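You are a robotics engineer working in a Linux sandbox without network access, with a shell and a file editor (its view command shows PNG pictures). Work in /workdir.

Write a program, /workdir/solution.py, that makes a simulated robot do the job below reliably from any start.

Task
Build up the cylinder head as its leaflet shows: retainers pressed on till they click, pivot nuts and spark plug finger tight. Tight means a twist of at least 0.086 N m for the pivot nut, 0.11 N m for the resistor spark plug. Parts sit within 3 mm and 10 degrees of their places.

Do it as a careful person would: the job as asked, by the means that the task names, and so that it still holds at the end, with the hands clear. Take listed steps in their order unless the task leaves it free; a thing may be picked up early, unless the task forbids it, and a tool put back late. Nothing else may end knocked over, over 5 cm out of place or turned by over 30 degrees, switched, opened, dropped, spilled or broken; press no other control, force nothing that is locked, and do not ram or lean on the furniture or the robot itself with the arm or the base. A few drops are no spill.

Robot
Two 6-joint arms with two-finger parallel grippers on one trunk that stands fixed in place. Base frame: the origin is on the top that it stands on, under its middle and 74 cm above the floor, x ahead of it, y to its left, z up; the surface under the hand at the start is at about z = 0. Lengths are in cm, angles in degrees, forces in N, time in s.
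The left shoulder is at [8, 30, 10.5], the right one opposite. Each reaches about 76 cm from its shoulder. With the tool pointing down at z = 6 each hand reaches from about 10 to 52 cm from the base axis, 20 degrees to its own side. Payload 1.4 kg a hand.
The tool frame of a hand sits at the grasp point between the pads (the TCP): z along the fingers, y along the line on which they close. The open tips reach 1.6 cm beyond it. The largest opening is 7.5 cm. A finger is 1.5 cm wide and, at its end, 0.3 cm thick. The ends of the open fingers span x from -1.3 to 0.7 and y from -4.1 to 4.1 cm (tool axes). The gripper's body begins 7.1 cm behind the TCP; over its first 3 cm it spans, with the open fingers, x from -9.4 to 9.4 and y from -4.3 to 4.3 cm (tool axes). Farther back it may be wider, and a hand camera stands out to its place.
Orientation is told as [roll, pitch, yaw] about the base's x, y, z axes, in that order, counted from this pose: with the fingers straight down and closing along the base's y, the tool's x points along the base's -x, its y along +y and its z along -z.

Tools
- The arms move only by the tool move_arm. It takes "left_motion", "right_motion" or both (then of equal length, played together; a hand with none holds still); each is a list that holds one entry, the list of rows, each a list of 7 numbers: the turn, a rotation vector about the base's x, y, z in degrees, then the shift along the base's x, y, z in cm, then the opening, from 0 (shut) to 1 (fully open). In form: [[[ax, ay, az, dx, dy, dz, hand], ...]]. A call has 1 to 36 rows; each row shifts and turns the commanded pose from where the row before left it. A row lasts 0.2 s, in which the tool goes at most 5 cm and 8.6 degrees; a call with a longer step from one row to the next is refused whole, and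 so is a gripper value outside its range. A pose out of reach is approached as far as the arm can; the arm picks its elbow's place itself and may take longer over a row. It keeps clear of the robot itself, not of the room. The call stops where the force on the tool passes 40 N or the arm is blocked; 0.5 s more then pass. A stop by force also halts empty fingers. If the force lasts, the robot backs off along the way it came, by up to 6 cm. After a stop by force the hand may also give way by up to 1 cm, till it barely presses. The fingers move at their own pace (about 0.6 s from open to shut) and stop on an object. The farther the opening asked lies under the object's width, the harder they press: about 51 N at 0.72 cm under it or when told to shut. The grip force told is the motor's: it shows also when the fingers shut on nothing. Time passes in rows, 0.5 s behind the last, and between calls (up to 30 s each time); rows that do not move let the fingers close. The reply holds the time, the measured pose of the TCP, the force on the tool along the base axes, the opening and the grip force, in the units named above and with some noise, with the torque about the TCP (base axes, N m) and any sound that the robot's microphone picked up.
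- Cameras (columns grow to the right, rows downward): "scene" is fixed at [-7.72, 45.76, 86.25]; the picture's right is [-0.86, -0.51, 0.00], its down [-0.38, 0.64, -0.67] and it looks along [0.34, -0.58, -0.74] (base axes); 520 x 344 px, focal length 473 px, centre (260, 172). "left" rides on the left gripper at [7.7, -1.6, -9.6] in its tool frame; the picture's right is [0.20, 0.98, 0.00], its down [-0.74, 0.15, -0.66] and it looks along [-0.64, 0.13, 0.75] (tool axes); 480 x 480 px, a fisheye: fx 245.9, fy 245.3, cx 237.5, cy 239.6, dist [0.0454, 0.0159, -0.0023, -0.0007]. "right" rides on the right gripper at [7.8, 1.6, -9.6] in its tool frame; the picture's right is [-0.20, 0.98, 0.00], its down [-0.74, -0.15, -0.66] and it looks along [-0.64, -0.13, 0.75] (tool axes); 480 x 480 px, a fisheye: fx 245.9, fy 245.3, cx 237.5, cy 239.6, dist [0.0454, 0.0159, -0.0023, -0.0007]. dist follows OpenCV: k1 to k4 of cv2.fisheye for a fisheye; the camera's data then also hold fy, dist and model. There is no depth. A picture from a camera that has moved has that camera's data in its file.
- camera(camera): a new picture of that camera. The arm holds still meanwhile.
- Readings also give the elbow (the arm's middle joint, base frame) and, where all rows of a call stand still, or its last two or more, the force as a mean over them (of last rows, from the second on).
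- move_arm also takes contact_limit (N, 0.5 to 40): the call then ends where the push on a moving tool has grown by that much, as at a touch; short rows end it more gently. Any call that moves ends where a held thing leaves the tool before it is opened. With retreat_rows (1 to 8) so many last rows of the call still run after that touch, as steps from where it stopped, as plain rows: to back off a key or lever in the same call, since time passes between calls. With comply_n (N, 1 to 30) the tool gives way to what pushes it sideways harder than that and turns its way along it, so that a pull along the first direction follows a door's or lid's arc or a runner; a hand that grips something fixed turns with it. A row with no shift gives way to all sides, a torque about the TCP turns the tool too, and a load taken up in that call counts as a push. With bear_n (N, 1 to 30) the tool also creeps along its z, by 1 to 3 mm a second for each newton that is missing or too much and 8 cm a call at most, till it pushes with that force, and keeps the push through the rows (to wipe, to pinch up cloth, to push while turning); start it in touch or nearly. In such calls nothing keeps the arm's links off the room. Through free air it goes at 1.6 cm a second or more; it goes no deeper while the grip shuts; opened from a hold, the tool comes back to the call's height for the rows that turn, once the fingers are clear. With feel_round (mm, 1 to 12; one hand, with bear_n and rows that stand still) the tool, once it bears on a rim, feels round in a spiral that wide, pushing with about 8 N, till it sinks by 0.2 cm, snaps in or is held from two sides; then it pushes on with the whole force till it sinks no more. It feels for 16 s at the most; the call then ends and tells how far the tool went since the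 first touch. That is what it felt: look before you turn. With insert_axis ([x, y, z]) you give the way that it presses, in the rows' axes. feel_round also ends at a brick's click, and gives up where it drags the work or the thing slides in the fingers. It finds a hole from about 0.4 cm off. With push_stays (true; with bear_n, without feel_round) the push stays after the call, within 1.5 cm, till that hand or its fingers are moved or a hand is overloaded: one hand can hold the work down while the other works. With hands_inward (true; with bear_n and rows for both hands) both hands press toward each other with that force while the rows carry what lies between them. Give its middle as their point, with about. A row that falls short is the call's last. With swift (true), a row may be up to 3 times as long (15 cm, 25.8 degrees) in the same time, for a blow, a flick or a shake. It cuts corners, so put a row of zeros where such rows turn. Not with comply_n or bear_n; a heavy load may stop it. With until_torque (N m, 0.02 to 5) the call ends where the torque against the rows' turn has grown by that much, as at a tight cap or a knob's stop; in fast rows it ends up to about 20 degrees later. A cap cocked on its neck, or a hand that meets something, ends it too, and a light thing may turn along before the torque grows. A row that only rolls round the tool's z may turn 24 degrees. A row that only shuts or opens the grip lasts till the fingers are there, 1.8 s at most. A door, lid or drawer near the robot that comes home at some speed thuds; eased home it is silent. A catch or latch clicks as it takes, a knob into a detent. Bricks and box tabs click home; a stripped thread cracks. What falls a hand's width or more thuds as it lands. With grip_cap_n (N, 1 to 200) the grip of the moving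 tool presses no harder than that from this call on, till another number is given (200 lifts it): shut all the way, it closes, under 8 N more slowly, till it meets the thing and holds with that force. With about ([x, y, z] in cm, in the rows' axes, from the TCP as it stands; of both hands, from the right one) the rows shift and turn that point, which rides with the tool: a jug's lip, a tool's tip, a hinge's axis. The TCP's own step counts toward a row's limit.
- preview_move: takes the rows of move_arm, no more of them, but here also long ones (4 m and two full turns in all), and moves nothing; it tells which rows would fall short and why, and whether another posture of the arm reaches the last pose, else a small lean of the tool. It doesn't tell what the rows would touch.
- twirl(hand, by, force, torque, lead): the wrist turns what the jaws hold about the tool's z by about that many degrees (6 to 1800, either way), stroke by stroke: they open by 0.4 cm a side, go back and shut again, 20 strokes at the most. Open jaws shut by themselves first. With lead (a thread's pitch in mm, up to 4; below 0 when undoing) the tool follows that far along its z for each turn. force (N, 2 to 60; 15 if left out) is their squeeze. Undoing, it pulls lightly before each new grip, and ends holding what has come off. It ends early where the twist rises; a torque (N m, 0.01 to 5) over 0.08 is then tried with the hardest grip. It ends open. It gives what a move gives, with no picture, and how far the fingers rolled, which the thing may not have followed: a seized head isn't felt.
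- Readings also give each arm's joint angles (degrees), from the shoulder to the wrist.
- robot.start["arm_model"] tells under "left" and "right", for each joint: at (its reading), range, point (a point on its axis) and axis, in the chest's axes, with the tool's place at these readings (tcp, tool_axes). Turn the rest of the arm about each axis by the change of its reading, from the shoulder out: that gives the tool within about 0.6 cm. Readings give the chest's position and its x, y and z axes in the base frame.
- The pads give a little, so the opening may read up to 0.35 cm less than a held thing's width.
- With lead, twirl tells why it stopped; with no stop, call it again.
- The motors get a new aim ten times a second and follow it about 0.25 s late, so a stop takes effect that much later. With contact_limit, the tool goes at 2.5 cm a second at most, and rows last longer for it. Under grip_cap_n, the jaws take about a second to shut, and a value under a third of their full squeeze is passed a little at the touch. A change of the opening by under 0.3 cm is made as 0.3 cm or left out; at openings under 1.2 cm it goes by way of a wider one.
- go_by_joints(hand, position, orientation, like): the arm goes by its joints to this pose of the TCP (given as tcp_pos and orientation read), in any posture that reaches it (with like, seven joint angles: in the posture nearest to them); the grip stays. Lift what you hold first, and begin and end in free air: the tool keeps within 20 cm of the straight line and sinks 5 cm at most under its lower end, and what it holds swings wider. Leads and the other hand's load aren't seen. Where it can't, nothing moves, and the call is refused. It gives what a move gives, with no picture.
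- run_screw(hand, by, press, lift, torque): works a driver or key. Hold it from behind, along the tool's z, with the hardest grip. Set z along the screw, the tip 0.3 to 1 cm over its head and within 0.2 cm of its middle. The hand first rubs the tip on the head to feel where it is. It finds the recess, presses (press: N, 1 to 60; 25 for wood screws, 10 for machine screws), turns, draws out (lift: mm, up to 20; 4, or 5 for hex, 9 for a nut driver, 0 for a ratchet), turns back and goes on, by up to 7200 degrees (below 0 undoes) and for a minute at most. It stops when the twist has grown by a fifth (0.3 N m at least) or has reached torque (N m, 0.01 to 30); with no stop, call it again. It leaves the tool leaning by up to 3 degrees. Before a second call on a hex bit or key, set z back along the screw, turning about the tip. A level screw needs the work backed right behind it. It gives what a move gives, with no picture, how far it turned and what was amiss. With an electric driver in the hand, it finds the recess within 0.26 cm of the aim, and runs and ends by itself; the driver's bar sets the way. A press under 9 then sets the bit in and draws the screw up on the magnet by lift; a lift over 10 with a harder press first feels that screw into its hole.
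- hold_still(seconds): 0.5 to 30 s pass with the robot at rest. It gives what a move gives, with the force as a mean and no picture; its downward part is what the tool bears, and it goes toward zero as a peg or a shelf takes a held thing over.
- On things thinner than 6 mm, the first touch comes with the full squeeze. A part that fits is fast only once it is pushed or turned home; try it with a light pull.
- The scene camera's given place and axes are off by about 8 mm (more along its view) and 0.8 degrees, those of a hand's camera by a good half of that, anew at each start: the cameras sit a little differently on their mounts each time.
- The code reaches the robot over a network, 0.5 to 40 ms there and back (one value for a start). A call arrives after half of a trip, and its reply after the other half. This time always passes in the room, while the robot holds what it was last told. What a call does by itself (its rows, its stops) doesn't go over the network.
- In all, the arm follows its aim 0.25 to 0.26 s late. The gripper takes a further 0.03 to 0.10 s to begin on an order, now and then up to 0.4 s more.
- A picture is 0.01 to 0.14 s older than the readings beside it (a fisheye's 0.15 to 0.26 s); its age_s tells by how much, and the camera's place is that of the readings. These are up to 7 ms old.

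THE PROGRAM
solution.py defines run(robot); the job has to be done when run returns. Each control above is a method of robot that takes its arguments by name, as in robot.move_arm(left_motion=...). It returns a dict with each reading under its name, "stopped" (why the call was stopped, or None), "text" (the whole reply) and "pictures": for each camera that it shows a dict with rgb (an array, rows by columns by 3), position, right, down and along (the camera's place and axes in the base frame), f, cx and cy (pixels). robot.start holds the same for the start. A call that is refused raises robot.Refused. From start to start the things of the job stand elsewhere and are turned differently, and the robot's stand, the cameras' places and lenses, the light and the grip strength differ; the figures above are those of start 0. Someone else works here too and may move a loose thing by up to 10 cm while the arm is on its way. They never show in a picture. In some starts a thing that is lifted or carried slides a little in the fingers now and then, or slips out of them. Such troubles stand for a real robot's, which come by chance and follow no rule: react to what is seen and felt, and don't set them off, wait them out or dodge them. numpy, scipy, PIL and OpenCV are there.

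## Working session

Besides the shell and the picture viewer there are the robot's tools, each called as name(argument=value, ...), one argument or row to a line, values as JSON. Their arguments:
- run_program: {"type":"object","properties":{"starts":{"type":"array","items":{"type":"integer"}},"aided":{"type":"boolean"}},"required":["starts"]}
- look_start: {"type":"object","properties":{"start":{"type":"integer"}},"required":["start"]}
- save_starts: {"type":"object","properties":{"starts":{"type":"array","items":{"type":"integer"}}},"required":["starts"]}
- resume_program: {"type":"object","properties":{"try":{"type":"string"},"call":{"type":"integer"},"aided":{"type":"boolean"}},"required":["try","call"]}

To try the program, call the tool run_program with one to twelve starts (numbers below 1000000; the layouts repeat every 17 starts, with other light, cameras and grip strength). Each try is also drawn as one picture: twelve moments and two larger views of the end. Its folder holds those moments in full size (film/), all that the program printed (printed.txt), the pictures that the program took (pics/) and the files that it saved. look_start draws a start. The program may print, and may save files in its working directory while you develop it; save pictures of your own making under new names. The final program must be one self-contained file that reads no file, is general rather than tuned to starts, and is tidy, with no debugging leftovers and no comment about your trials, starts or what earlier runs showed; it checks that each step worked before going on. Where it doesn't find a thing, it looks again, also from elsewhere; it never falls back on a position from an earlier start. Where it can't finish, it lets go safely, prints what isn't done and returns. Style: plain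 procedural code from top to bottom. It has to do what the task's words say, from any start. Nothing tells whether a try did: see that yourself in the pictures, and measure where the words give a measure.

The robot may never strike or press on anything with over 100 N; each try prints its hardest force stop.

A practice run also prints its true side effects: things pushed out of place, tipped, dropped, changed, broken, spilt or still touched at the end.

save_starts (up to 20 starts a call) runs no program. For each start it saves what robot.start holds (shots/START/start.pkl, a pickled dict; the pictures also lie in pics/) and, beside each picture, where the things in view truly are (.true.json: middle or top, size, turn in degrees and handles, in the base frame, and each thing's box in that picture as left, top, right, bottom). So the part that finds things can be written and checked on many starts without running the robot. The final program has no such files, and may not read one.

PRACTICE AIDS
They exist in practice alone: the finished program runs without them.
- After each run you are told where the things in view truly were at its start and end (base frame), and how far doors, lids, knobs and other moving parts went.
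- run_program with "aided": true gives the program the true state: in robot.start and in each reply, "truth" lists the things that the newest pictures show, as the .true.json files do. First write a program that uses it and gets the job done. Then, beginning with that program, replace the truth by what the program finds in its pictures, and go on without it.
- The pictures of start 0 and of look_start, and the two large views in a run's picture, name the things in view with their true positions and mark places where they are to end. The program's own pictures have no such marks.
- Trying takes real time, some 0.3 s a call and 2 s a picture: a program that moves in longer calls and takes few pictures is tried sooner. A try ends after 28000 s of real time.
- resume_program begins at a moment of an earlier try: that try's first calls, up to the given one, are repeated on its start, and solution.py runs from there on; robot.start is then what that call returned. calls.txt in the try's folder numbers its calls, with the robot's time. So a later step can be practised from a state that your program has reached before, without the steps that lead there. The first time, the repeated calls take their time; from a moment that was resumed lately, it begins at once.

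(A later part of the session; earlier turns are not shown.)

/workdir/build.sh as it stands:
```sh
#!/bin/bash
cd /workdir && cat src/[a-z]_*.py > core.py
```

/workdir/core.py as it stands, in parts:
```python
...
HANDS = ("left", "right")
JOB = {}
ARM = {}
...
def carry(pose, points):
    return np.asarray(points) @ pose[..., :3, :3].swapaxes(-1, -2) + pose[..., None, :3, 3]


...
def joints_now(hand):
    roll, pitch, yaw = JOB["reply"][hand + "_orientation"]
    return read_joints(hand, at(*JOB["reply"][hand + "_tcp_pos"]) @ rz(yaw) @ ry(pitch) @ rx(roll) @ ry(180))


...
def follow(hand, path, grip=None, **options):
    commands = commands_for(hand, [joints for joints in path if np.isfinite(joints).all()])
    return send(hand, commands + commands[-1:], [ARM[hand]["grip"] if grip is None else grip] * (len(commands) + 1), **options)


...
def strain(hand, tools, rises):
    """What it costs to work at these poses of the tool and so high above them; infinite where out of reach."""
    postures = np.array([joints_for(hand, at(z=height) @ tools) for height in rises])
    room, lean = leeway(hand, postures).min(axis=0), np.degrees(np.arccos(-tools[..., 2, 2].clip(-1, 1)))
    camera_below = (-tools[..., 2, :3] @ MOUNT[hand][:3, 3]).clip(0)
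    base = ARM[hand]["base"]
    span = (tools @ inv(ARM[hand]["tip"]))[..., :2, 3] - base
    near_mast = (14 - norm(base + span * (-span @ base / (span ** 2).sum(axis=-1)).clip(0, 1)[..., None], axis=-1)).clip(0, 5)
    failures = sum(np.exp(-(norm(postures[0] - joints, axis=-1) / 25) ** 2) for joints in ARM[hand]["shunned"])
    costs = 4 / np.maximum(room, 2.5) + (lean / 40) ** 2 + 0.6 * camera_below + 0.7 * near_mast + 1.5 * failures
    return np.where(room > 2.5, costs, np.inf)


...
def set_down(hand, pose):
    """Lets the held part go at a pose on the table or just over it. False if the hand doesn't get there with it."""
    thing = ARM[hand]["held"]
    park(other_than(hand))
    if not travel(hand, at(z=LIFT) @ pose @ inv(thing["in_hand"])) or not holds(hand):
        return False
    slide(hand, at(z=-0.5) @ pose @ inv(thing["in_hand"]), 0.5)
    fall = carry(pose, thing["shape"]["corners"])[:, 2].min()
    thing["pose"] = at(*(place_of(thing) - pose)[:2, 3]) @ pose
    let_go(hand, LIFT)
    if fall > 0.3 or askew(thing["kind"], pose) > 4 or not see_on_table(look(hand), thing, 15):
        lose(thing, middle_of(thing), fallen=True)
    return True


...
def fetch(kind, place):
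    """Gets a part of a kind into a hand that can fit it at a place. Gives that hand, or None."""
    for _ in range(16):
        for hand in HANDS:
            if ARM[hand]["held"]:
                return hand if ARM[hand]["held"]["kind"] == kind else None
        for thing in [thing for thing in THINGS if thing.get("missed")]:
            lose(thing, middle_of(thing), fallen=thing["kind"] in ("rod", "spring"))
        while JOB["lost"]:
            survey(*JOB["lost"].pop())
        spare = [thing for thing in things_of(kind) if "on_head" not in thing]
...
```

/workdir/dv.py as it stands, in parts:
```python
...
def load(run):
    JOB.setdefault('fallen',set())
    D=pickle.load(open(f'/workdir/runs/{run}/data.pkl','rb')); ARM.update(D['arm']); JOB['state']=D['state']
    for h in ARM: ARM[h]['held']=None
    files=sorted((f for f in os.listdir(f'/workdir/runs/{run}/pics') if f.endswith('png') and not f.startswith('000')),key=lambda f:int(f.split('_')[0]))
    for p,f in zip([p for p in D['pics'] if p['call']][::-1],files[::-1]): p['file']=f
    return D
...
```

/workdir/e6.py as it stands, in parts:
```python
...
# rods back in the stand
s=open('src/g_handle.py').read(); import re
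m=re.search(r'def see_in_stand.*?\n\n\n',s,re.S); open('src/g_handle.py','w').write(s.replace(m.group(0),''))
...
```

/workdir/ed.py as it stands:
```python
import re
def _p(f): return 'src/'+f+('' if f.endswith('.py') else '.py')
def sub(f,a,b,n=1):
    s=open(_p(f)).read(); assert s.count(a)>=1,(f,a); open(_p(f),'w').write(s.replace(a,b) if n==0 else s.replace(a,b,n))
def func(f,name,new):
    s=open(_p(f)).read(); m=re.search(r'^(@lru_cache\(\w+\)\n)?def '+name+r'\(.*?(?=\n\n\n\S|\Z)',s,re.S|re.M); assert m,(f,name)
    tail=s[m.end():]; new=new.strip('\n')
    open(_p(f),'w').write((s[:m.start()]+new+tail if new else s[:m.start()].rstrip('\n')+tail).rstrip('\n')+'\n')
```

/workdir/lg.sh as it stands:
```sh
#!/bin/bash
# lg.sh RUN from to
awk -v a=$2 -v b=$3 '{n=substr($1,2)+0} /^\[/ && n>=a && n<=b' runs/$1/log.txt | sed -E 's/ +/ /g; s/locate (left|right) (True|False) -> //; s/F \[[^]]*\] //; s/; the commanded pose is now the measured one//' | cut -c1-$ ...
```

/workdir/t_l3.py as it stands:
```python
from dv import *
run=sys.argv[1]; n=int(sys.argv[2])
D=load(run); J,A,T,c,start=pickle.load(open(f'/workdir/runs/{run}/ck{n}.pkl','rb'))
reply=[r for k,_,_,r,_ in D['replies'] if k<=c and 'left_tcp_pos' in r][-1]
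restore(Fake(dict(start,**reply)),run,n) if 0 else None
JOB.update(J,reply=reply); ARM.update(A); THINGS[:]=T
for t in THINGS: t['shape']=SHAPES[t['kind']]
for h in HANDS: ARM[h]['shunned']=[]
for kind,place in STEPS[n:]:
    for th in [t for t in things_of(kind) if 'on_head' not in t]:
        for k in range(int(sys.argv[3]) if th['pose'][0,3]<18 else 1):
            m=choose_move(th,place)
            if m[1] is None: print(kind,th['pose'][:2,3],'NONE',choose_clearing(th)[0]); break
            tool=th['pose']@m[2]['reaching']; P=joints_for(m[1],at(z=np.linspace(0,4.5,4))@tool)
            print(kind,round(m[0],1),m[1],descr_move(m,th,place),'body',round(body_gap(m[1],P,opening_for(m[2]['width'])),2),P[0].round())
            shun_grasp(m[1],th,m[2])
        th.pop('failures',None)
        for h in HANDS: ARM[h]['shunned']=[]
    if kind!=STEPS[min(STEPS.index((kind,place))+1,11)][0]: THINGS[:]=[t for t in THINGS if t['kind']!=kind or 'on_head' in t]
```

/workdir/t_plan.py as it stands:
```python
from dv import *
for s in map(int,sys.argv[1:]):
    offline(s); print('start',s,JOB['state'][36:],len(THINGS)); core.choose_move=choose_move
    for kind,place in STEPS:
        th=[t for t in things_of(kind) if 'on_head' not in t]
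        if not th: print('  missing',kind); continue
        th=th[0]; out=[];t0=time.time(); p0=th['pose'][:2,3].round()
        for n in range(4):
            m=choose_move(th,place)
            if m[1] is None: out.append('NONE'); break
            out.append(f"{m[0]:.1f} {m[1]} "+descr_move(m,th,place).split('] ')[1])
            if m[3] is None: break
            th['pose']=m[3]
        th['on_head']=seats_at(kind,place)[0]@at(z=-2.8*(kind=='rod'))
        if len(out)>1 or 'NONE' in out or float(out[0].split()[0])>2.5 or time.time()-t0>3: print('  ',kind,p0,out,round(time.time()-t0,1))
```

```bash
cd /workdir && cat > t_elb.py <<'E'
from dv import *
import glob,collections
for run in sorted(glob.glob('runs/037_*')):
    run=run.split('/')[1]; D=load(run); m={}
    for c,nm,st,r,cmd in D['replies']:
        if nm!='move_arm': continue
        JOB['reply']=r
        for h in HANDS:
            e=joints_now(h)[2]; k=st.split('/')[-1]
            if e<28 and e<m.get(k,(99,))[0]: m[k]=(round(e),c,h[0],round(norm(r[h+'_force'])))
    print(run[9:],m)
print(ARM['left']['limits'].round(),ARM['left']['links'])
E
python t_elb.py | cut -c1-330
```

```text
47 {'travel': (24, 383, 'l', 2), 'reach_for': (28, 385, 'l', 2), 'settle': (26, 388, 'l', 3), 'rise': (14, 394, 'l', 4)}
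48 {'travel': (26, 146, 'r', 1), 'reach_for': (26, 148, 'r', 3), 'settle': (27, 157, 'r', 3), 'feel_table': (28, 153, 'r', 5), 'rise': (25, 160, 'r', 6)}
49 {'travel': (12, 59, 'r', 1), 'reach_for': (22, 73, 'r', 1), 'settle': (23, 76, 'r', 3), 'feel_table': (24, 78, 'r', 4), 'rise': (21, 84, 'r', 4)}
50 {'travel': (25, 340, 'r', 2), 'reach_for': (21, 342, 'r', 3), 'settle': (14, 344, 'r', 4), 'rise': (15, 346, 'r', 5)}
51 {'travel': (7, 169, 'l', 3)}
52 {'travel': (5, 40, 'r', 1), 'rise': (7, 900, 'r', 2), 'settle': (7, 887, 'r', 1), 'pass_gates': (8, 894, 'r', 1), 'let_go': (8, 899, 'r', 2), 'reach_for': (26, 512, 'r', 4), 'feel_table': (27, 518, 'r', 4), 'wiggle': (8, 895, 'r', 1)}
53 {'travel': (18, 32, 'r', 5), 'reach_for': (25, 97, 'l', 5), 'settle': (12, 412, 'r', 3), 'rise': (20, 361, 'l', 7)}
54 {}
55 {'travel': (16, 68, 'r', 0), 'reach_for': (22, 70, 'r', 5), 'settle': (20, 72, 'r', 7), 'feel_table': (23, 74, 'r', 4), 'rise': (22, 82, 'r', 5)}
56 {}
57 {'travel': (17, 34, 'r', 4), 'reach_for': (28, 343, 'l', 3), 'settle': (27, 348, 'l', 4), 'rise': (17, 355, 'l', 5)}
58 {'travel': (4, 29, 'r', 2), 'reach_for': (26, 860, 'l', 4), 'settle': (28, 863, 'l', 2), 'rise': (26, 871, 'l', 8)}
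[[-173.  148.]
 [ -88.  118.]
 [ -12.  161.]
 [ -74.  102.]
 [ -88.   88.]
 [-118.  118.]] [26.41 25.22  7.41]
```

```bash
cd /workdir && cat > e8.py <<'E'
from ed import *
sub('f_plan','''    costs = 4 / np.maximum(room, 2.5) + (lean / 40) ** 2 + 0.6 * camera_below + 0.7 * near_mast + 1.5 * failures''',
'''    stretch = ((35 - postures[..., 2].min(axis=0)) / 15).clip(0) ** 2
    costs = 4 / np.maximum(room, 2.5) + (lean / 40) ** 2 + stretch + 0.6 * camera_below + 0.7 * near_mast + 1.5 * failures''')
sub('g_handle','''    fall = carry(pose, thing["shape"]["corners"])[:, 2].min()
''','''    follow(hand, [joints_now(hand)])
    fall = carry(pose, thing["shape"]["corners"])[:, 2].min()
''')
sub('g_handle','for _ in range(16):','for _ in range(24):')
E
python e8.py; ./build.sh; ./lg.sh 037_start47 268 300 170 | grep -v "travel\|pick.*False"; python t_l3.py 037_start47 4 6 | awk '!s[$0]++' | cut -c1-170 | head -12
```

```text
[268] ! move_arm press ['heard: snap']
[270] press left (-2.50,-2.10) -> True 
[270] choose_move retainer (-2.50,2.10) -> (5.99,left,{},None) at [-2.2 21.31 0.45] lean 15 skew 0.0 w 2.2 
[270] choose_move retainer (-2.50,2.10) -> (6.31,left,{},None) at [-2.2 21.31 0.45] lean 30 skew 0.0 w 2.2 (2s)
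[270] choose_move retainer (-2.50,2.10) -> (7.45,left,{},None) at [-2.2 21.31 0.45] lean 20 skew 0.0 w 2.2 (2s)
[270] choose_move retainer (-2.50,2.10) -> (7.82,left,{},None) at [-2.2 21.31 0.45] lean 30 skew 0.0 w 2.2 (2s)
[270] choose_move retainer (-2.50,2.10) -> (8.09,left,{},None) at [-2.2 21.31 0.45] lean 5 skew 0.0 w 2.2 (2s)
[273] see_on_table left retainer 25 -> True 0.82 [-1.73 20.95 0.45] 
[275] see_on_table left retainer 8 -> True 0.82 [-1.68 20.99 0.45] 
[277] feel_table left retainer -> False 0.81 
[278] choose_move retainer (-2.50,2.10) -> (9.08,left,{},None) at [-1.68 20.99 0.45] lean 15 skew 0.0 w 2.2 (3s)
[281] see_on_table left retainer 25 -> False 0.00 [-1.68 20.99 0.45] T[-0.6, 21.2, 0.5] y16.0 t0 z[0.0, 0.9] 
[288] survey (retainer) [-1.68 20.99 0.45] -> None 
[288] choose_move retainer (-2.50,2.10) -> (9.01,left,{},None) at [-1.9 21.19 0.45] lean 35 skew 0.0 w 2.2 (3s)
[289] choose_move retainer (-2.50,2.10) -> (10.03,left,{},None) at [-1.9 21.19 0.45] lean 30 skew 0.0 w 2.2 (3s)
[289] choose_move retainer (-2.50,2.10) -> (10.61,left,{},None) at [-1.9 21.19 0.45] lean 5 skew 0.0 w 2.2 (4s)
[292] see_on_table left retainer 25 -> True 0.78 [-2.06 21.14 0.45] 
[294] see_on_table left retainer 8 -> True 0.75 [-2.08 21.12 0.45] 
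[296] feel_table left retainer -> True 2.59 
[297] see_on_table left retainer 5 -> True 0.80 [-1.9 21.15 0.71] 
retainer 6.0 left at [-2.2  21.31  0.45] lean 15 skew 0.0 w 2.2 body 3.0 [-166.  -14.  130.   68.   11.   42.]
retainer 7.8 left at [-2.2  21.31  0.45] lean 30 skew 0.0 w 2.2 body 3.0 [-136.   13.  112.   78.   -1.   -2.]
retainer 10.5 left at [-2.2  21.31  0.45] lean 20 skew 0.0 w 2.2 body 3.0 [-169.   -9.  129.   69.   13.   38.]
retainer 12.3 left at [-2.2  21.31  0.45] lean 30 skew 0.0 w 2.2 body 3.0 [-136.   13.  112.   78.   -1.   -2.]
retainer 14.1 left at [-2.2  21.31  0.45] lean 5 skew 0.0 w 2.2 body 1.76 [-113.  -24.  133.   68.   -5.  -54.]
retainer 16.1 left at [-2.2  21.31  0.45] lean 10 skew 0.0 w 2.2 body 2.39 [-162.  -19.  132.   68.    8.   46.]
rod 5.5 left at [ 30.05 -14.09   6.15] lean 30 skew 0.0 w 0.6 body 3.0 [-62.  32.  52.  61.  -0.  -3.]
rod 5.2 left at [30.05 -9.69  6.15] lean 25 skew 0.0 w 0.6 body 3.0 [-59.  27.  57.  65.  -2.  -1.]
rocker 5.0 right at [ 21.09 -22.19   0.84] lean 15 skew 0.0 w 1.94 body 3.0 [  1.  -7. 127.  66.  14.  65.]
rocker 13.1 right at [ 13.18 -20.07   0.85] lean 15 skew 0.0 w 1.8 body 0.88 [ 56. -31. 137.  65.  14. -56.]
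rocker 16.1 right at [ 13.18 -20.07   0.85] lean 15 skew 0.0 w 1.8 body 0.88 [ 56. -31. 137.  65.  14. -56.]
rocker 18.7 left at [ 13.18 -20.07   0.85] lean 30 skew 0.0 w 5.95 body 1.63 [-68.  52.  48.  72. -31. -95.]
```

```bash
cd /workdir && export OMP_NUM_THREADS=1; (python t_plan.py 0 1 2 3 4 5 6 7 8 > p1.txt 2>&1 &); python t_plan.py 9 10 11 12 13 14 15 16 > p2.txt 2>&1; sleep 20; cat p1.txt p2.txt > plan_new.txt; python - <<'E'
import re,ast
def rd(f):
    out={}
    for l in open(f):
        if l.startswith('start'): s=l.split()[1]; continue
        m=re.match(r"\s+(\w+) (\[.*?\]) (\[.*\])",l)
        if m: out[(s,m[1],m[2])]=ast.literal_eval(m[3])
    return out
a,b=rd('plan_old.txt'),rd('plan_new.txt')
for k in b:
    if k not in a or 'NONE' in b[k] or len(a[k])!=len(b[k]) or float(b[k][0].split()[0])-float(a[k][0].split()[0])>1.5: print(k,a.get(k),b[k])
E
```

```text
('3', 'rocker', '[ 12. -18.]') ['13.8 right lean 15 skew 0.0 w 5.95', '5.1 right lean 20 skew 0.0 w 1.94'] ['19.2 left lean 30 skew 3.0 w 1.94', '4.9 right lean 20 skew 0.0 w 1.94']
('13', 'nut', '[ 36. -14.]') ['9.7 left lean 15 skew 0.0 w 1.73'] ['11.7 right lean 5 skew 0.0 w 1.73', '7.4 right lean 35 skew 0.0 w 1.73']
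```

```bash
cd /workdir && cat solution.py; cp -r src src_038; python -c "import dv"
```

```text
import sys; sys.path.insert(0,'/workdir')
from dv import run
```

run_program(
  starts=[71,88,67,64,59,60,61,62,63,65,66,68],
  aided=true,
)

```text
start 71: the program ran to its end; ended at 2485 s after 1216 calls; force stops 0; side effects: none; picture: runs/038_start71/film.png
truly, at the start (base frame, cm): push rod guide middle [4.9, -10.8, 0.8], turned -6.0 degrees; valve spring middle [10.8, -1.4, 1.5], turned 171.0 degrees; push rod middle [31.1, -24.7, 6.1], turned -90.0 degrees; rocker arm middle [12.4, -17.7, 0.9], turned -19.0 degrees; valve spring middle [37.0, -9.1, 1.5], turned 74.0 degrees; push rod middle [31.1, -29.1, 6.1], turned -90.0 degrees; rocker arm middle [18.5, 12.5, 0.9], turned -148.0 degrees; spring retainer middle [15.0, -1.7, 0.5], turned -69.0 degrees; pivot nut middle [16.0, -27.2, 0.8], turned 143.0 degrees; spring retainer middle [37.9, -4.3, 0.5], turned -82.0 degrees; pivot nut middle [26.0, -36.3, 0.8], turned -28.0 degrees; resistor spark plug middle [36.1, -25.3, 0.9], turned -7.0 degrees; cylinder head leaflet middle [54.2, -12.2, 13.3], turned -97.0 degrees
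truly, at the end (base frame, cm): push rod guide middle [28.1, -9.0, 9.3], turned -90.0 degrees; valve spring middle [24.5, -6.9, 10.0], turned -68.0 degrees; push rod middle [29.0, -11.2, 6.7], turned -75.0 degrees; rocker arm middle [26.9, -6.9, 12.9], turned -92.0 degrees; valve spring middle [24.5, -11.1, 10.0], turned -15.0 degrees; push rod middle [29.0, -6.9, 6.7], turned -58.0 degrees; rocker arm middle [26.9, -11.1, 13.0], turned -88.0 degrees; spring retainer middle [24.5, -6.9, 11.6], turned -8.0 degrees; pivot nut middle [27.0, -6.9, 13.9], turned 1.0 degrees; spring retainer middle [24.5, -11.1, 11.6], turned -156.0 degrees; pivot nut middle [27.0, -11.1, 13.9], turned -173.0 degrees; resistor spark plug middle [19.8, -9.0, 11.0], turned -164.0 degrees
END calls 1216 pics 349 t 2485.0 cpu 174

start 88: the program ran to its end; ended at 2107 s after 1030 calls; force stops 0; side effects: none; picture: runs/038_start88/film.png
truly, at the start (base frame, cm): push rod guide middle [4.9, -10.8, 0.8], turned -6.0 degrees; valve spring middle [10.8, -1.4, 1.5], turned 171.0 degrees; push rod middle [31.1, -24.7, 6.1], turned -90.0 degrees; rocker arm middle [12.4, -17.7, 0.9], turned -19.0 degrees; valve spring middle [37.0, -9.1, 1.5], turned 74.0 degrees; push rod middle [31.1, -29.1, 6.1], turned -90.0 degrees; rocker arm middle [18.5, 12.5, 0.9], turned -148.0 degrees; spring retainer middle [15.0, -1.7, 0.5], turned -69.0 degrees; pivot nut middle [16.0, -27.2, 0.8], turned 143.0 degrees; spring retainer middle [37.9, -4.3, 0.5], turned -82.0 degrees; pivot nut middle [26.0, -36.3, 0.8], turned -28.0 degrees; resistor spark plug middle [36.1, -25.3, 0.9], turned -7.0 degrees; cylinder head leaflet middle [54.2, -12.2, 13.3], turned -97.0 degrees
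truly, at the end (base frame, cm): push rod guide middle [28.1, -9.0, 9.3], turned -90.0 degrees; valve spring middle [24.6, -6.9, 10.0], turned 82.0 degrees; rocker arm middle [26.9, -6.9, 13.0], turned -90.0 degrees; valve spring middle [24.5, -11.1, 10.0], turned -14.0 degrees; push rod middle [29.1, -7.0, 6.7], turned -45.0 degrees; rocker arm middle [26.8, -11.1, 13.0], turned -93.0 degrees; spring retainer middle [24.5, -6.9, 11.6], turned 8.0 degrees; pivot nut middle [27.0, -6.9, 13.9], turned -38.0 degrees; spring retainer middle [24.5, -11.1, 11.6], turned -155.0 degrees; pivot nut middle [27.0, -11.1, 14.0], turned 71.0 degrees; resistor spark plug middle [19.8, -9.0, 11.0], turned 109.0 degrees
END calls 1030 pics 302 t 2107.2 cpu 168

start 67: the program ran to its end; ended at 1734 s after 871 calls; force stops 0; side effects: none; picture: runs/038_start67/film.png
truly, at the start (base frame, cm): push rod guide middle [44.1, 26.2, 0.8], turned -78.0 degrees; valve spring middle [37.4, 10.0, 1.5], turned 28.0 degrees; push rod middle [41.1, -14.7, 6.1], turned -90.0 degrees; rocker arm middle [32.7, -19.8, 0.9], turned -93.0 degrees; push rod middle [41.1, -19.1, 6.1], turned -90.0 degrees; rocker arm middle [30.9, -40.3, 0.9], turned -129.0 degrees; spring retainer middle [49.8, 2.4, 0.5], turned 77.0 degrees; pivot nut middle [20.5, -25.6, 0.8], turned 84.0 degrees; spring retainer middle [45.3, 12.4, 0.5], turned 100.0 degrees; pivot nut middle [46.1, -6.8, 0.8], turned 151.0 degrees; resistor spark plug middle [32.5, -24.6, 0.9], turned -161.0 degrees; cylinder head leaflet middle [66.0, -4.2, 13.3], turned -98.0 degrees
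truly, at the end (base frame, cm): push rod guide middle [38.0, 1.0, 9.3], turned -90.0 degrees; valve spring middle [34.5, 3.1, 10.0], turned 148.0 degrees; push rod middle [39.0, 3.1, 6.7], turned -106.0 degrees; rocker arm middle [36.9, 3.1, 13.0], turned -87.0 degrees; valve spring middle [34.5, -1.1, 10.0], turned -38.0 degrees; rocker arm middle [36.9, -1.0, 13.0], turned -88.0 degrees; spring retainer middle [34.5, 3.1, 11.6], turned 106.0 degrees; pivot nut middle [37.0, -1.1, 14.0], turned 157.0 degrees; spring retainer middle [34.5, -1.1, 11.6], turned 112.0 degrees; pivot nut middle [37.0, 3.1, 13.9], turned -25.0 degrees; resistor spark plug middle [29.8, 1.0, 11.0], turned 102.0 degrees
END calls 871 pics 254 t 1733.9 cpu 120

start 64: the program ran to its end; ended at 70 s after 31 calls; force stops 0; side effects: none; picture: runs/038_start64/film.png
truly, at the start (base frame, cm): push rod guide middle [41.5, 24.4, 0.8], turned -68.0 degrees; valve spring middle [37.4, 4.0, 1.5], turned 132.0 degrees; push rod middle [31.1, -9.7, 6.1], turned -90.0 degrees; rocker arm middle [14.6, -19.8, 0.9], turned 25.0 degrees; valve spring middle [24.7, 21.4, 1.5], turned 19.0 degrees; push rod middle [31.1, -14.1, 6.1], turned -90.0 degrees; rocker arm middle [22.2, -22.4, 0.9], turned 26.0 degrees; spring retainer middle [30.4, 22.3, 0.5], turned -118.0 degrees; spring retainer middle [-0.6, 21.2, 0.5], turned 15.0 degrees; pivot nut middle [35.8, -12.6, 0.8], turned -161.0 degrees; resistor spark plug middle [16.9, -15.6, 0.9], turned 175.0 degrees; cylinder head leaflet middle [51.1, -3.1, 13.3], turned -91.0 degrees
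truly, at the end (base frame, cm): push rod guide middle [41.5, 24.4, 0.8], turned -68.0 degrees; valve spring middle [37.4, 4.0, 1.5], turned 132.0 degrees; push rod middle [31.1, -9.7, 6.1], turned -90.0 degrees; rocker arm middle [14.6, -19.8, 0.9], turned 25.0 degrees; valve spring middle [24.7, 21.4, 1.5], turned 19.0 degrees; push rod middle [31.1, -14.1, 6.1], turned -90.0 degrees; rocker arm middle [22.2, -22.4, 0.9], turned 26.0 degrees; pivot nut middle [11.6, 16.4, 0.8], turned 71.0 degrees; spring retainer middle [-0.6, 21.2, 0.5], turned 15.0 degrees; pivot nut middle [35.8, -12.6, 0.8], turned -161.0 degrees; resistor spark plug middle [16.9, -15.6, 0.9], turned 175.0 degrees; cylinder head leaflet middle [51.1, -3.1, 13.3], turned -91.0 degrees
Not done: push rod guide, valve spring, valve spring, spring retainer, spring retainer, push rod, push rod, rocker arm, rocker arm, pivot nut, pivot nut, spark plug
END calls 31 pics 13 t 69.5 cpu 15

start 59: the program ran to its end; ended at 2535 s after 1246 calls; force stops 0; side effects: none; picture: runs/038_start59/film.png
truly, at the start (base frame, cm): push rod guide middle [41.2, 9.5, 0.8], turned 171.0 degrees; valve spring middle [46.8, 18.7, 1.5], turned -127.0 degrees; push rod middle [41.1, -19.7, 6.1], turned -90.0 degrees; rocker arm middle [23.3, 6.8, 0.9], turned -97.0 degrees; valve spring middle [45.0, -12.8, 1.5], turned 14.0 degrees; push rod middle [41.1, -24.1, 6.1], turned -90.0 degrees; rocker arm middle [47.3, -4.0, 0.9], turned -53.0 degrees; spring retainer middle [37.1, 19.2, 0.5], turned 98.0 degrees; pivot nut middle [33.7, -15.5, 0.8], turned 24.0 degrees; spring retainer middle [29.7, 12.7, 0.5], turned -24.0 degrees; pivot nut middle [20.0, -15.6, 0.8], turned -122.0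 degrees; resistor spark plug middle [37.0, 7.4, 0.9], turned -98.0 degrees; cylinder head leaflet middle [64.4, -8.2, 13.3], turned -85.0 degrees
truly, at the end (base frame, cm): push rod guide middle [38.0, -4.0, 9.3], turned -89.0 degrees; valve spring middle [34.5, -6.1, 10.0], turned -126.0 degrees; push rod middle [38.9, -2.0, 6.7], turned -75.0 degrees; rocker arm middle [36.9, -6.1, 13.0], turned -91.0 degrees; valve spring middle [34.5, -1.9, 10.0], turned 61.0 degrees; rocker arm middle [36.9, -2.0, 13.0], turned -90.0 degrees; spring retainer middle [34.5, -1.9, 11.6], turned 97.0 degrees; pivot nut middle [37.0, -1.9, 14.0], turned 78.0 degrees; spring retainer middle [34.5, -6.1, 11.6], turned -69.0 degrees; pivot nut middle [37.0, -6.1, 14.0], turned 67.0 degrees; resistor spark plug middle [29.8, -4.0, 11.0], turned -166.0 degrees
END calls 1246 pics 367 t 2534.5 cpu 176

start 60: the program ran to its end; ended at 2206 s after 1047 calls; force stops 0; side effects: none; picture: runs/038_start60/film.png
truly, at the start (base frame, cm): push rod guide middle [10.5, -3.5, 0.8], turned -152.0 degrees; valve spring middle [45.0, -13.5, 1.5], turned -8.0 degrees; push rod middle [41.1, -19.7, 6.1], turned -90.0 degrees; rocker arm middle [21.1, -14.5, 0.9], turned -145.0 degrees; valve spring middle [44.8, 21.8, 1.5], turned 49.0 degrees; push rod middle [41.1, -24.1, 6.1], turned -90.0 degrees; rocker arm middle [28.4, -28.2, 0.9], turned -73.0 degrees; spring retainer middle [40.7, 9.6, 0.5], turned 180.0 degrees; pivot nut middle [28.0, -18.4, 0.8], turned 124.0 degrees; spring retainer middle [34.2, 19.8, 0.5], turned 100.0 degrees; pivot nut middle [19.5, -32.7, 0.8], turned -36.0 degrees; resistor spark plug middle [18.9, -5.5, 0.9], turned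 4.0 degrees; cylinder head leaflet middle [63.8, -9.0, 13.3], turned -94.0 degrees
truly, at the end (base frame, cm): push rod guide middle [38.0, -4.0, 9.3], turned -90.0 degrees; valve spring middle [34.5, -6.2, 10.0], turned -25.0 degrees; rocker arm middle [36.9, -6.1, 13.0], turned -89.0 degrees; valve spring middle [34.5, -1.9, 10.0], turned 48.0 degrees; push rod middle [39.0, -1.9, 6.7], turned -75.0 degrees; rocker arm middle [36.9, -1.8, 12.9], turned -89.0 degrees; pivot nut middle [37.0, -6.1, 14.0], turned 100.0 degrees; spring retainer middle [34.5, -1.9, 11.6], turned 97.0 degrees; pivot nut middle [37.0, -1.9, 13.9], turned 94.0 degrees; resistor spark plug middle [29.8, -4.0, 11.0], turned 61.0 degrees
END calls 1047 pics 306 t 2206.1 cpu 166

start 61: the program ran to its end; ended at 2855 s after 1151 calls; force stops 0; side effects: none; picture: runs/038_start61/film.png
truly, at the start (base frame, cm): push rod guide middle [36.4, 24.3, 0.8], turned -159.0 degrees; valve spring middle [44.8, 30.0, 1.5], turned 101.0 degrees; push rod middle [41.1, -9.7, 6.1], turned -90.0 degrees; rocker arm middle [47.6, 12.8, 0.9], turned -177.0 degrees; valve spring middle [23.7, 5.9, 1.5], turned 129.0 degrees; push rod middle [41.1, -14.1, 6.1], turned -90.0 degrees; rocker arm middle [17.1, -22.0, 0.9], turned -8.0 degrees; spring retainer middle [23.9, 36.3, 0.5], turned -45.0 degrees; pivot nut middle [22.6, 14.1, 0.8], turned -83.0 degrees; spring retainer middle [33.0, 15.6, 0.5], turned -106.0 degrees; pivot nut middle [26.5, -23.5, 0.8], turned -4.0 degrees; resistor spark plug middle [26.0, -0.9, 0.9], turned -139.0 degrees; cylinder head leaflet middle [65.7, 9.8, 13.3], turned -94.0 degrees
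truly, at the end (base frame, cm): push rod guide middle [38.0, 6.0, 9.3], turned -90.0 degrees; valve spring middle [34.6, 3.9, 10.0], turned 105.0 degrees; push rod middle [41.1, -9.7, 6.1], turned -90.0 degrees; rocker arm middle [47.6, 12.8, 0.9], turned -177.0 degrees; valve spring middle [34.5, 8.2, 10.0], turned 129.0 degrees; push rod middle [41.1, -14.1, 6.1], turned -90.0 degrees; rocker arm middle [17.1, -22.0, 0.9], turned -8.0 degrees; spring retainer middle [34.5, 3.9, 11.6], turned -39.0 degrees; pivot nut middle [22.6, 14.1, 0.8], turned -83.0 degrees; spring retainer middle [34.0, 5.9, 9.0], turned 125.0 degrees; pivot nut middle [26.5, -23.5, 0.8], turned -4.0 degrees; resistor spark plug middle [26.0, -0.9, 0.9], turned -131.0 degrees
Not done: spring retainer, push rod, push rod, rocker arm, rocker arm, pivot nut, pivot nut, spark plug
END calls 1151 pics 443 t 2855.4 cpu 337

start 62: the program ran to its end; ended at 2226 s after 1049 calls; force stops 0; side effects: none; picture: runs/038_start62/film.png
truly, at the start (base frame, cm): push rod guide middle [17.4, -5.2, 0.8], turned 149.0 degrees; valve spring middle [19.8, 15.7, 1.5], turned -3.0 degrees; push rod middle [36.1, -14.7, 6.1], turned -90.0 degrees; rocker arm middle [53.0, -17.0, 0.9], turned 6.0 degrees; valve spring middle [16.3, 3.6, 1.5], turned 146.0 degrees; push rod middle [36.1, -19.1, 6.1], turned -90.0 degrees; rocker arm middle [21.5, 10.1, 0.9], turned -77.0 degrees; pivot nut middle [32.3, -15.7, 0.8], turned -168.0 degrees; spring retainer middle [38.3, 16.9, 0.5], turned 128.0 degrees; pivot nut middle [28.2, -8.6, 0.8], turned 21.0 degrees; resistor spark plug middle [40.5, 7.9, 0.9], turned 37.0 degrees; cylinder head leaflet middle [56.9, 14.0, 13.3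], turned -88.0 degrees
truly, at the end (base frame, cm): push rod guide middle [33.1, 1.0, 9.3], turned -90.0 degrees; valve spring middle [29.5, 3.1, 10.0], turned 88.0 degrees; rocker arm middle [31.9, -1.1, 13.0], turned -90.0 degrees; valve spring middle [29.5, -1.1, 10.0], turned 57.0 degrees; rocker arm middle [31.9, 3.0, 13.0], turned -89.0 degrees; spring retainer middle [29.5, 3.1, 11.6], turned 173.0 degrees; pivot nut middle [32.0, 3.1, 14.0], turned 106.0 degrees; spring retainer middle [29.5, -1.1, 11.6], turned 143.0 degrees; pivot nut middle [32.0, -1.1, 14.0], turned -170.0 degrees; resistor spark plug middle [24.8, 1.0, 11.0], turned 123.0 degrees
END calls 1049 pics 290 t 2225.7 cpu 158

start 63: the program ran to its end; ended at 2131 s after 966 calls; force stops 0; side effects: none; picture: runs/038_start63/film.png
truly, at the start (base frame, cm): push rod guide middle [19.3, 2.0, 0.8], turned -176.0 degrees; valve spring middle [46.6, 7.3, 1.5], turned 154.0 degrees; push rod middle [41.1, -29.7, 6.1], turned -90.0 degrees; rocker arm middle [33.1, -25.9, 0.9], turned -126.0 degrees; valve spring middle [19.0, -9.4, 1.5], turned 117.0 degrees; push rod middle [41.1, -34.2, 6.1], turned -90.0 degrees; rocker arm middle [33.6, -0.9, 0.9], turned -82.0 degrees; spring retainer middle [23.3, -9.5, 0.5], turned 94.0 degrees; pivot nut middle [29.1, -49.6, 0.8], turned 100.0 degrees; spring retainer middle [34.4, 8.4, 0.5], turned -4.0 degrees; pivot nut middle [28.6, -42.4, 0.8], turned 114.0 degrees; resistor spark plug middle [20.2, -39.4, 0.9], turned 68.0 degrees; cylinder head leaflet middle [59.6, -25.5, 13.3], turned -81.0 degrees
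truly, at the end (base frame, cm): push rod guide middle [38.0, -14.1, 9.3], turned -91.0 degrees; valve spring middle [34.6, -11.9, 10.0], turned 108.0 degrees; push rod middle [39.0, -16.2, 6.7], turned -74.0 degrees; rocker arm middle [36.9, -16.2, 13.0], turned -89.0 degrees; valve spring middle [34.5, -16.1, 10.0], turned 55.0 degrees; push rod middle [39.0, -11.9, 6.7], turned -60.0 degrees; rocker arm middle [36.9, -11.9, 13.0], turned -90.0 degrees; spring retainer middle [34.5, -11.9, 11.6], turned 109.0 degrees; pivot nut middle [37.0, -11.9, 14.0], turned 88.0 degrees; spring retainer middle [34.5, -16.1, 11.6], turned -50.0 degrees; pivot nut middle [37.0, -16.1, 13.9], turned 74.0 degrees; resistor spark plug middle [29.8, -14.0, 11.0], turned 75.0 degrees
END calls 966 pics 286 t 2130.6 cpu 183

start 65: the program ran to its end; ended at 1688 s after 852 calls; force stops 0; side effects: none; picture: runs/038_start65/film.png
truly, at the start (base frame, cm): push rod guide middle [46.0, 21.4, 0.8], turned 88.0 degrees; valve spring middle [26.8, 8.3, 1.5], turned 77.0 degrees; push rod middle [41.1, -19.7, 6.1], turned -90.0 degrees; rocker arm middle [36.9, 11.0, 0.9], turned -173.0 degrees; valve spring middle [43.7, 7.7, 1.5], turned -20.0 degrees; push rod middle [41.1, -24.1, 6.1], turned -90.0 degrees; rocker arm middle [22.0, -14.0, 0.9], turned 47.0 degrees; spring retainer middle [26.9, 16.0, 0.5], turned 60.0 degrees; pivot nut middle [25.5, -41.6, 0.8], turned 57.0 degrees; spring retainer middle [47.3, -9.9, 0.5], turned 56.0 degrees; pivot nut middle [19.4, -26.5, 0.8], turned -5.0 degrees; resistor spark plug middle [31.6, -24.7, 0.9], turned -103.0 degrees; cylinder head leaflet middle [61.1, 7.6, 13.3], turned -87.0 degrees
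truly, at the end (base frame, cm): push rod guide middle [38.1, -4.0, 9.3], turned -90.0 degrees; valve spring middle [34.5, -6.2, 10.0], turned 15.0 degrees; push rod middle [39.0, -1.9, 6.7], turned -90.0 degrees; rocker arm middle [36.9, -1.9, 13.0], turned -90.0 degrees; valve spring middle [34.5, -1.9, 10.0], turned 10.0 degrees; push rod middle [39.0, -6.2, 6.7], turned -90.0 degrees; rocker arm middle [36.9, -6.2, 13.0], turned -93.0 degrees; spring retainer middle [34.5, -1.9, 11.6], turned 13.0 degrees; pivot nut middle [37.0, -6.1, 13.9], turned 154.0 degrees; spring retainer middle [34.5, -6.1, 11.6], turned 25.0 degrees; pivot nut middle [37.0, -1.9, 14.0], turned 72.0 degrees; resistor spark plug middle [29.8, -4.0, 11.0], turned 82.0 degrees
END calls 852 pics 257 t 1688.0 cpu 124

start 66: the program ran to its end; ended at 1883 s after 906 calls; force stops 0; side effects: none; picture: runs/038_start66/film.png
truly, at the start (base frame, cm): push rod guide middle [47.4, 2.8, 0.8], turned -114.0 degrees; valve spring middle [26.0, 37.6, 1.5], turned 114.0 degrees; push rod middle [41.1, 0.3, 6.1], turned -90.0 degrees; rocker arm middle [38.3, -19.7, 0.9], turned -63.0 degrees; valve spring middle [29.6, 27.0, 1.5], turned 107.0 degrees; push rod middle [41.1, -4.1, 6.1], turned -90.0 degrees; rocker arm middle [35.1, 1.0, 0.9], turned 63.0 degrees; spring retainer middle [39.6, 33.3, 0.5], turned 95.0 degrees; pivot nut middle [14.6, -8.4, 0.8], turned -49.0 degrees; spring retainer middle [41.7, 26.0, 0.5], turned -94.0 degrees; pivot nut middle [18.7, 13.3, 0.8], turned -123.0 degrees; resistor spark plug middle [24.5, 10.8, 0.9], turned -155.0 degrees; cylinder head leaflet middle [65.6, 8.8, 13.3], turned -80.0 degrees
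truly, at the end (base frame, cm): push rod guide middle [38.0, 16.0, 9.3], turned -90.0 degrees; valve spring middle [34.5, 18.1, 10.0], turned 131.0 degrees; rocker arm middle [36.9, 13.9, 13.0], turned -90.0 degrees; valve spring middle [34.5, 13.9, 10.0], turned 105.0 degrees; rocker arm middle [36.9, 18.0, 13.0], turned -90.0 degrees; spring retainer middle [34.5, 13.9, 11.6], turned 83.0 degrees; pivot nut middle [37.0, 13.9, 14.0], turned -151.0 degrees; spring retainer middle [34.5, 18.1, 11.6], turned 11.0 degrees; pivot nut middle [37.0, 18.1, 14.0], turned 17.0 degrees; resistor spark plug middle [29.8, 16.0, 11.0], turned -57.0 degrees
END calls 906 pics 271 t 1883.5 cpu 120

start 68: the program ran to its end; ended at 2080 s after 1005 calls; force stops 0; side effects: none; picture: runs/038_start68/film.png
truly, at the start (base frame, cm): push rod guide middle [18.5, -20.9, 0.8], turned 128.0 degrees; valve spring middle [11.9, 1.8, 1.5], turned 93.0 degrees; push rod middle [36.1, -19.7, 6.1], turned -90.0 degrees; rocker arm middle [34.9, 7.4, 0.9], turned -61.0 degrees; valve spring middle [18.5, -4.7, 1.5], turned -126.0 degrees; push rod middle [36.1, -24.1, 6.1], turned -90.0 degrees; rocker arm middle [25.6, -28.9, 0.9], turned -12.0 degrees; spring retainer middle [43.2, -18.2, 0.5], turned 29.0 degrees; pivot nut middle [8.5, -3.3, 0.8], turned 129.0 degrees; spring retainer middle [37.0, 14.4, 0.5], turned -1.0 degrees; pivot nut middle [45.9, -27.5, 0.8], turned 19.0 degrees; resistor spark plug middle [42.7, -9.3, 0.9], turned -6.0 degrees; cylinder head leaflet middle [61.7, -1.3, 13.3], turned -89.0 degrees
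truly, at the end (base frame, cm): push rod guide middle [33.0, -4.1, 9.3], turned -90.0 degrees; valve spring middle [29.5, -6.1, 10.0], turned -28.0 degrees; push rod middle [34.0, -6.2, 6.7], turned -75.0 degrees; rocker arm middle [31.9, -2.0, 13.0], turned -90.0 degrees; valve spring middle [29.5, -1.9, 10.0], turned -156.0 degrees; push rod middle [34.0, -2.0, 6.7], turned -75.0 degrees; rocker arm middle [31.9, -6.1, 13.0], turned -90.0 degrees; pivot nut middle [32.0, -6.1, 14.0], turned 103.0 degrees; spring retainer middle [29.5, -1.9, 11.6], turned 7.0 degrees; pivot nut middle [32.0, -1.9, 14.0], turned 72.0 degrees; resistor spark plug middle [24.8, -4.0, 11.0], turned 172.0 degrees
END calls 1005 pics 293 t 2080.0 cpu 140
```

```bash
cd /workdir; cut -c1-200 runs/038_start64/log.txt | head -40; sed -n 1,108p src/e_survey.py
```

```text
[31]   travel right [ 24.37 -11.63  29.  ] 7.50 -> False NO WAY 
[31]   travel right [ 31.99 -30.01  30.  ] 7.50 -> False NO WAY 
[31]   travel right [12.72 -4.9  25.  ] 7.50 -> False NO WAY 
[31]   travel right [ 29.55 -41.    25.  ] 7.50 -> False NO WAY 
[31]   travel right [ 25.91 -13.3   27.  ] 7.50 -> False NO WAY 
[31]   travel right [ 31.1  -23.28  27.  ] 7.50 -> False NO WAY 
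[31]   travel right [18.99 -7.49 28.  ] 7.50 -> False NO WAY 
[31]   travel right [ 21.42 -48.4   24.  ] -> False NO WAY 
[31]   travel right [ 14.2  -52.56  24.  ] -> False NO WAY 
[31]   travel right [ 27.74 -40.15  24.  ] -> False NO WAY 
[31] find_head -> None [116.74 -49.14 -64.81] [array([ 23.96, -12.63])] T[51.1, -3.1, 13.3] y-91.0 t0 z[0.0, 26.5] (14s)
[31] empty_hand left -> None  
[31]  travel left [21.42 48.38 24.  ] -> False NO WAY 
[31]  travel left [14.2  52.54 24.  ] -> False NO WAY 
[31]  travel left [27.74 40.13 24.  ] -> False NO WAY 
[31] empty_hand right -> None  
[31]  travel right [ 21.42 -48.4   24.  ] -> False NO WAY 
[31]  travel right [ 14.2  -52.56  24.  ] -> False NO WAY 
[31]  travel right [ 27.74 -40.15  24.  ] -> False NO WAY 
Not done: push rod guide, valve spring, valve spring, spring retainer, spring retainer, push rod, push rod, rocker arm, rocker arm, pivot nut, pivot nut, spark plug
END calls 31 pics 13 t 69.5 cpu 15


# ---------------------------------------------------------------- looking round

def begin(robot):
    """Sets up the arms, with nothing known yet of their errors or of the room, and lifts them clear of it."""
    spreads = np.r_[np.tile([2.5] * 6 + [1.2] * 3 + [0.8] * 3 + [0.2] * 3 + [0.4] * 3, 2), 30, 30, 30]
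    JOB.update(robot=robot, reply=robot.start, state=np.zeros(39), known=within(*spreads), floor=13, clicks=0, lost=[],
               fallen=set(), random=np.random.default_rng(0))
    THINGS.clear()
    add_thing("mast", pose=at())
    for hand in HANDS:
        learn_arm(hand, robot.start)
        add_thing("shoulder", pose=at(*ARM[hand]["base"]))
    for hand in HANDS:
        ARM[hand]["mount"] = find_mount(view_of(hand, robot.start["pictures"][hand]))
    for hand in HANDS:
        take_command(hand)
        slide(hand, at(z=7) @ tool_now(hand) @ ry(-12))
        park(hand)


def viewpoints(hand, target, nearest, farthest, count, leans=(-30, 40)):
    """Joints of postures from which the hand's camera has a point in free sight below the fingers."""
    uniform = JOB["random"].uniform
    turns = downward(uniform(-180, 180, count), uniform(*leans, count)) @ rx(uniform(-30, 30, count))
    rays = (turns @ ry(uniform(-27, -3, count)) @ rx(uniform(-18, 18, count)))[:, :3, 2]
    eyes = target - rays * uniform(nearest, farthest, (count, 1))
    joints = joints_for(hand, at(*eyes.T) @ turns @ at(*-MOUNT[hand][:3, 3]))
    joints = joints[leeway(hand, joints) > 4]
    return joints[height_at(hand, joints, FULL_OPENING) > max(JOB["floor"] + 1, 6)]


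def view_from(hand, joints):
    """What a view from a posture would hold, but for its picture."""
    return dict(view_of(hand, JOB["robot"].start["pictures"][hand]), joints=joints, width=FULL_OPENING)


def outlooks(hand):
    """Poses from which to look about: high up, and once the head is known, aimed at it."""
    for bearing, lean in ((30, 25), (25, 55), (55, 25), (5, 25), (45, 45), (0, 50), (75, 25), (-25, 25), (40, 35), (15, 35), (60, 40)):
        yield at(*ARM[hand]["base"]) @ rz(-bearing if hand == "left" else bearing) @ at(26, 0, 20 + lean / 5) @ downward(0, lean)
    if things_of("head"):
        postures = viewpoints(hand, carry(head_pose(), [[-2, 0, 4]])[0], 28, 34, 1000)
        yield from true_pose(hand, postures[height_at(hand, postures, FULL_OPENING) > 19][:8])


def look_out(hand):
    """Looks about till it sees the head and the leaflet. Gives the head's fit, and the view of the leaflet with its pose in it."""
    head = leaflet = None
    for pose in outlooks(hand):
        if (head is None or leaflet is None) and travel(hand, pose, FULL_OPENING):
            view = look(hand)
            if head is None and (head := spot_head(view, 0.85) or spot_head(view, 0.65) or spot_head(view, 0.5)):
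                seen = camera_of(view) @ head[0]
                if not things_of("head"):
                    JOB["state"][36:] = *seen[:2, 3], to_step(seen)[5]
                    add_thing("head", on_head=at())
                learn_from(view, *head)
            if leaflet is None and (pose := spot_leaflet(view)) is not None:
                leaflet = view, pose
    return head, leaflet


def calibrate_arm(hand, count=7):
    """Looks at the head from postures that differ as much as they can. Gives the views that showed it."""
    room, postures = room_for(hand), viewpoints(hand, carry(head_pose(), [[-2, 0, DECK]])[0], 15, 30, 4000)
    chosen, views, apart = [], [], norm(postures - joints_now(hand), axis=1)
    while len(chosen) < count and apart.max(initial=0) > 0:
        posture = postures[apart.argmax()]
        apart[apart.argmax()] = 0
        if gap_at(hand, posture, room, FULL_OPENING) > 2.9:
            chosen.append(posture)
            apart = np.minimum(apart, norm(postures - posture, axis=1))
    while chosen:
        posture = chosen.pop(np.argmin(norm(chosen - joints_now(hand), axis=1)))
        if travel(hand, true_pose(hand, posture), FULL_OPENING):
            view = look(hand)
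            if see_head(view, (45,) if len(views) < 3 else (15, 45), learn=True):
                views.append(view)
    return views


def place_leaflet(view, pose, margin):
    """Notes the leaflet as seen in a view, nearer by a margin."""
    seen = camera_of(view) @ pose @ at(-9.6)
    THINGS[:] = things_but(things_of("leaflet"))
    add_thing("leaflet", pose=at(*seen[:2, 3]) @ rz(to_step(seen)[5]) @ at(9.6 - margin))


def find_head():
    """Finds the head and the leaflet and calibrates both arms. Gives the views taken, or None."""
    views = {}
    for hand in HANDS * 2:
        if hand in views:
            continue
        head, leaflet = look_out(hand)
        if leaflet:
            place_leaflet(*leaflet, 3)
        own = calibrate_arm(hand) if head else []
        if 0 < len(own) < 5:
            own += calibrate_arm(hand)
        if len(own) >= 5:
            views[hand] = own
            if leaflet:
                place_leaflet(*leaflet, 0.3)
        park(hand)
    return sum(views.values(), []) if len(views) == 2 else None
```

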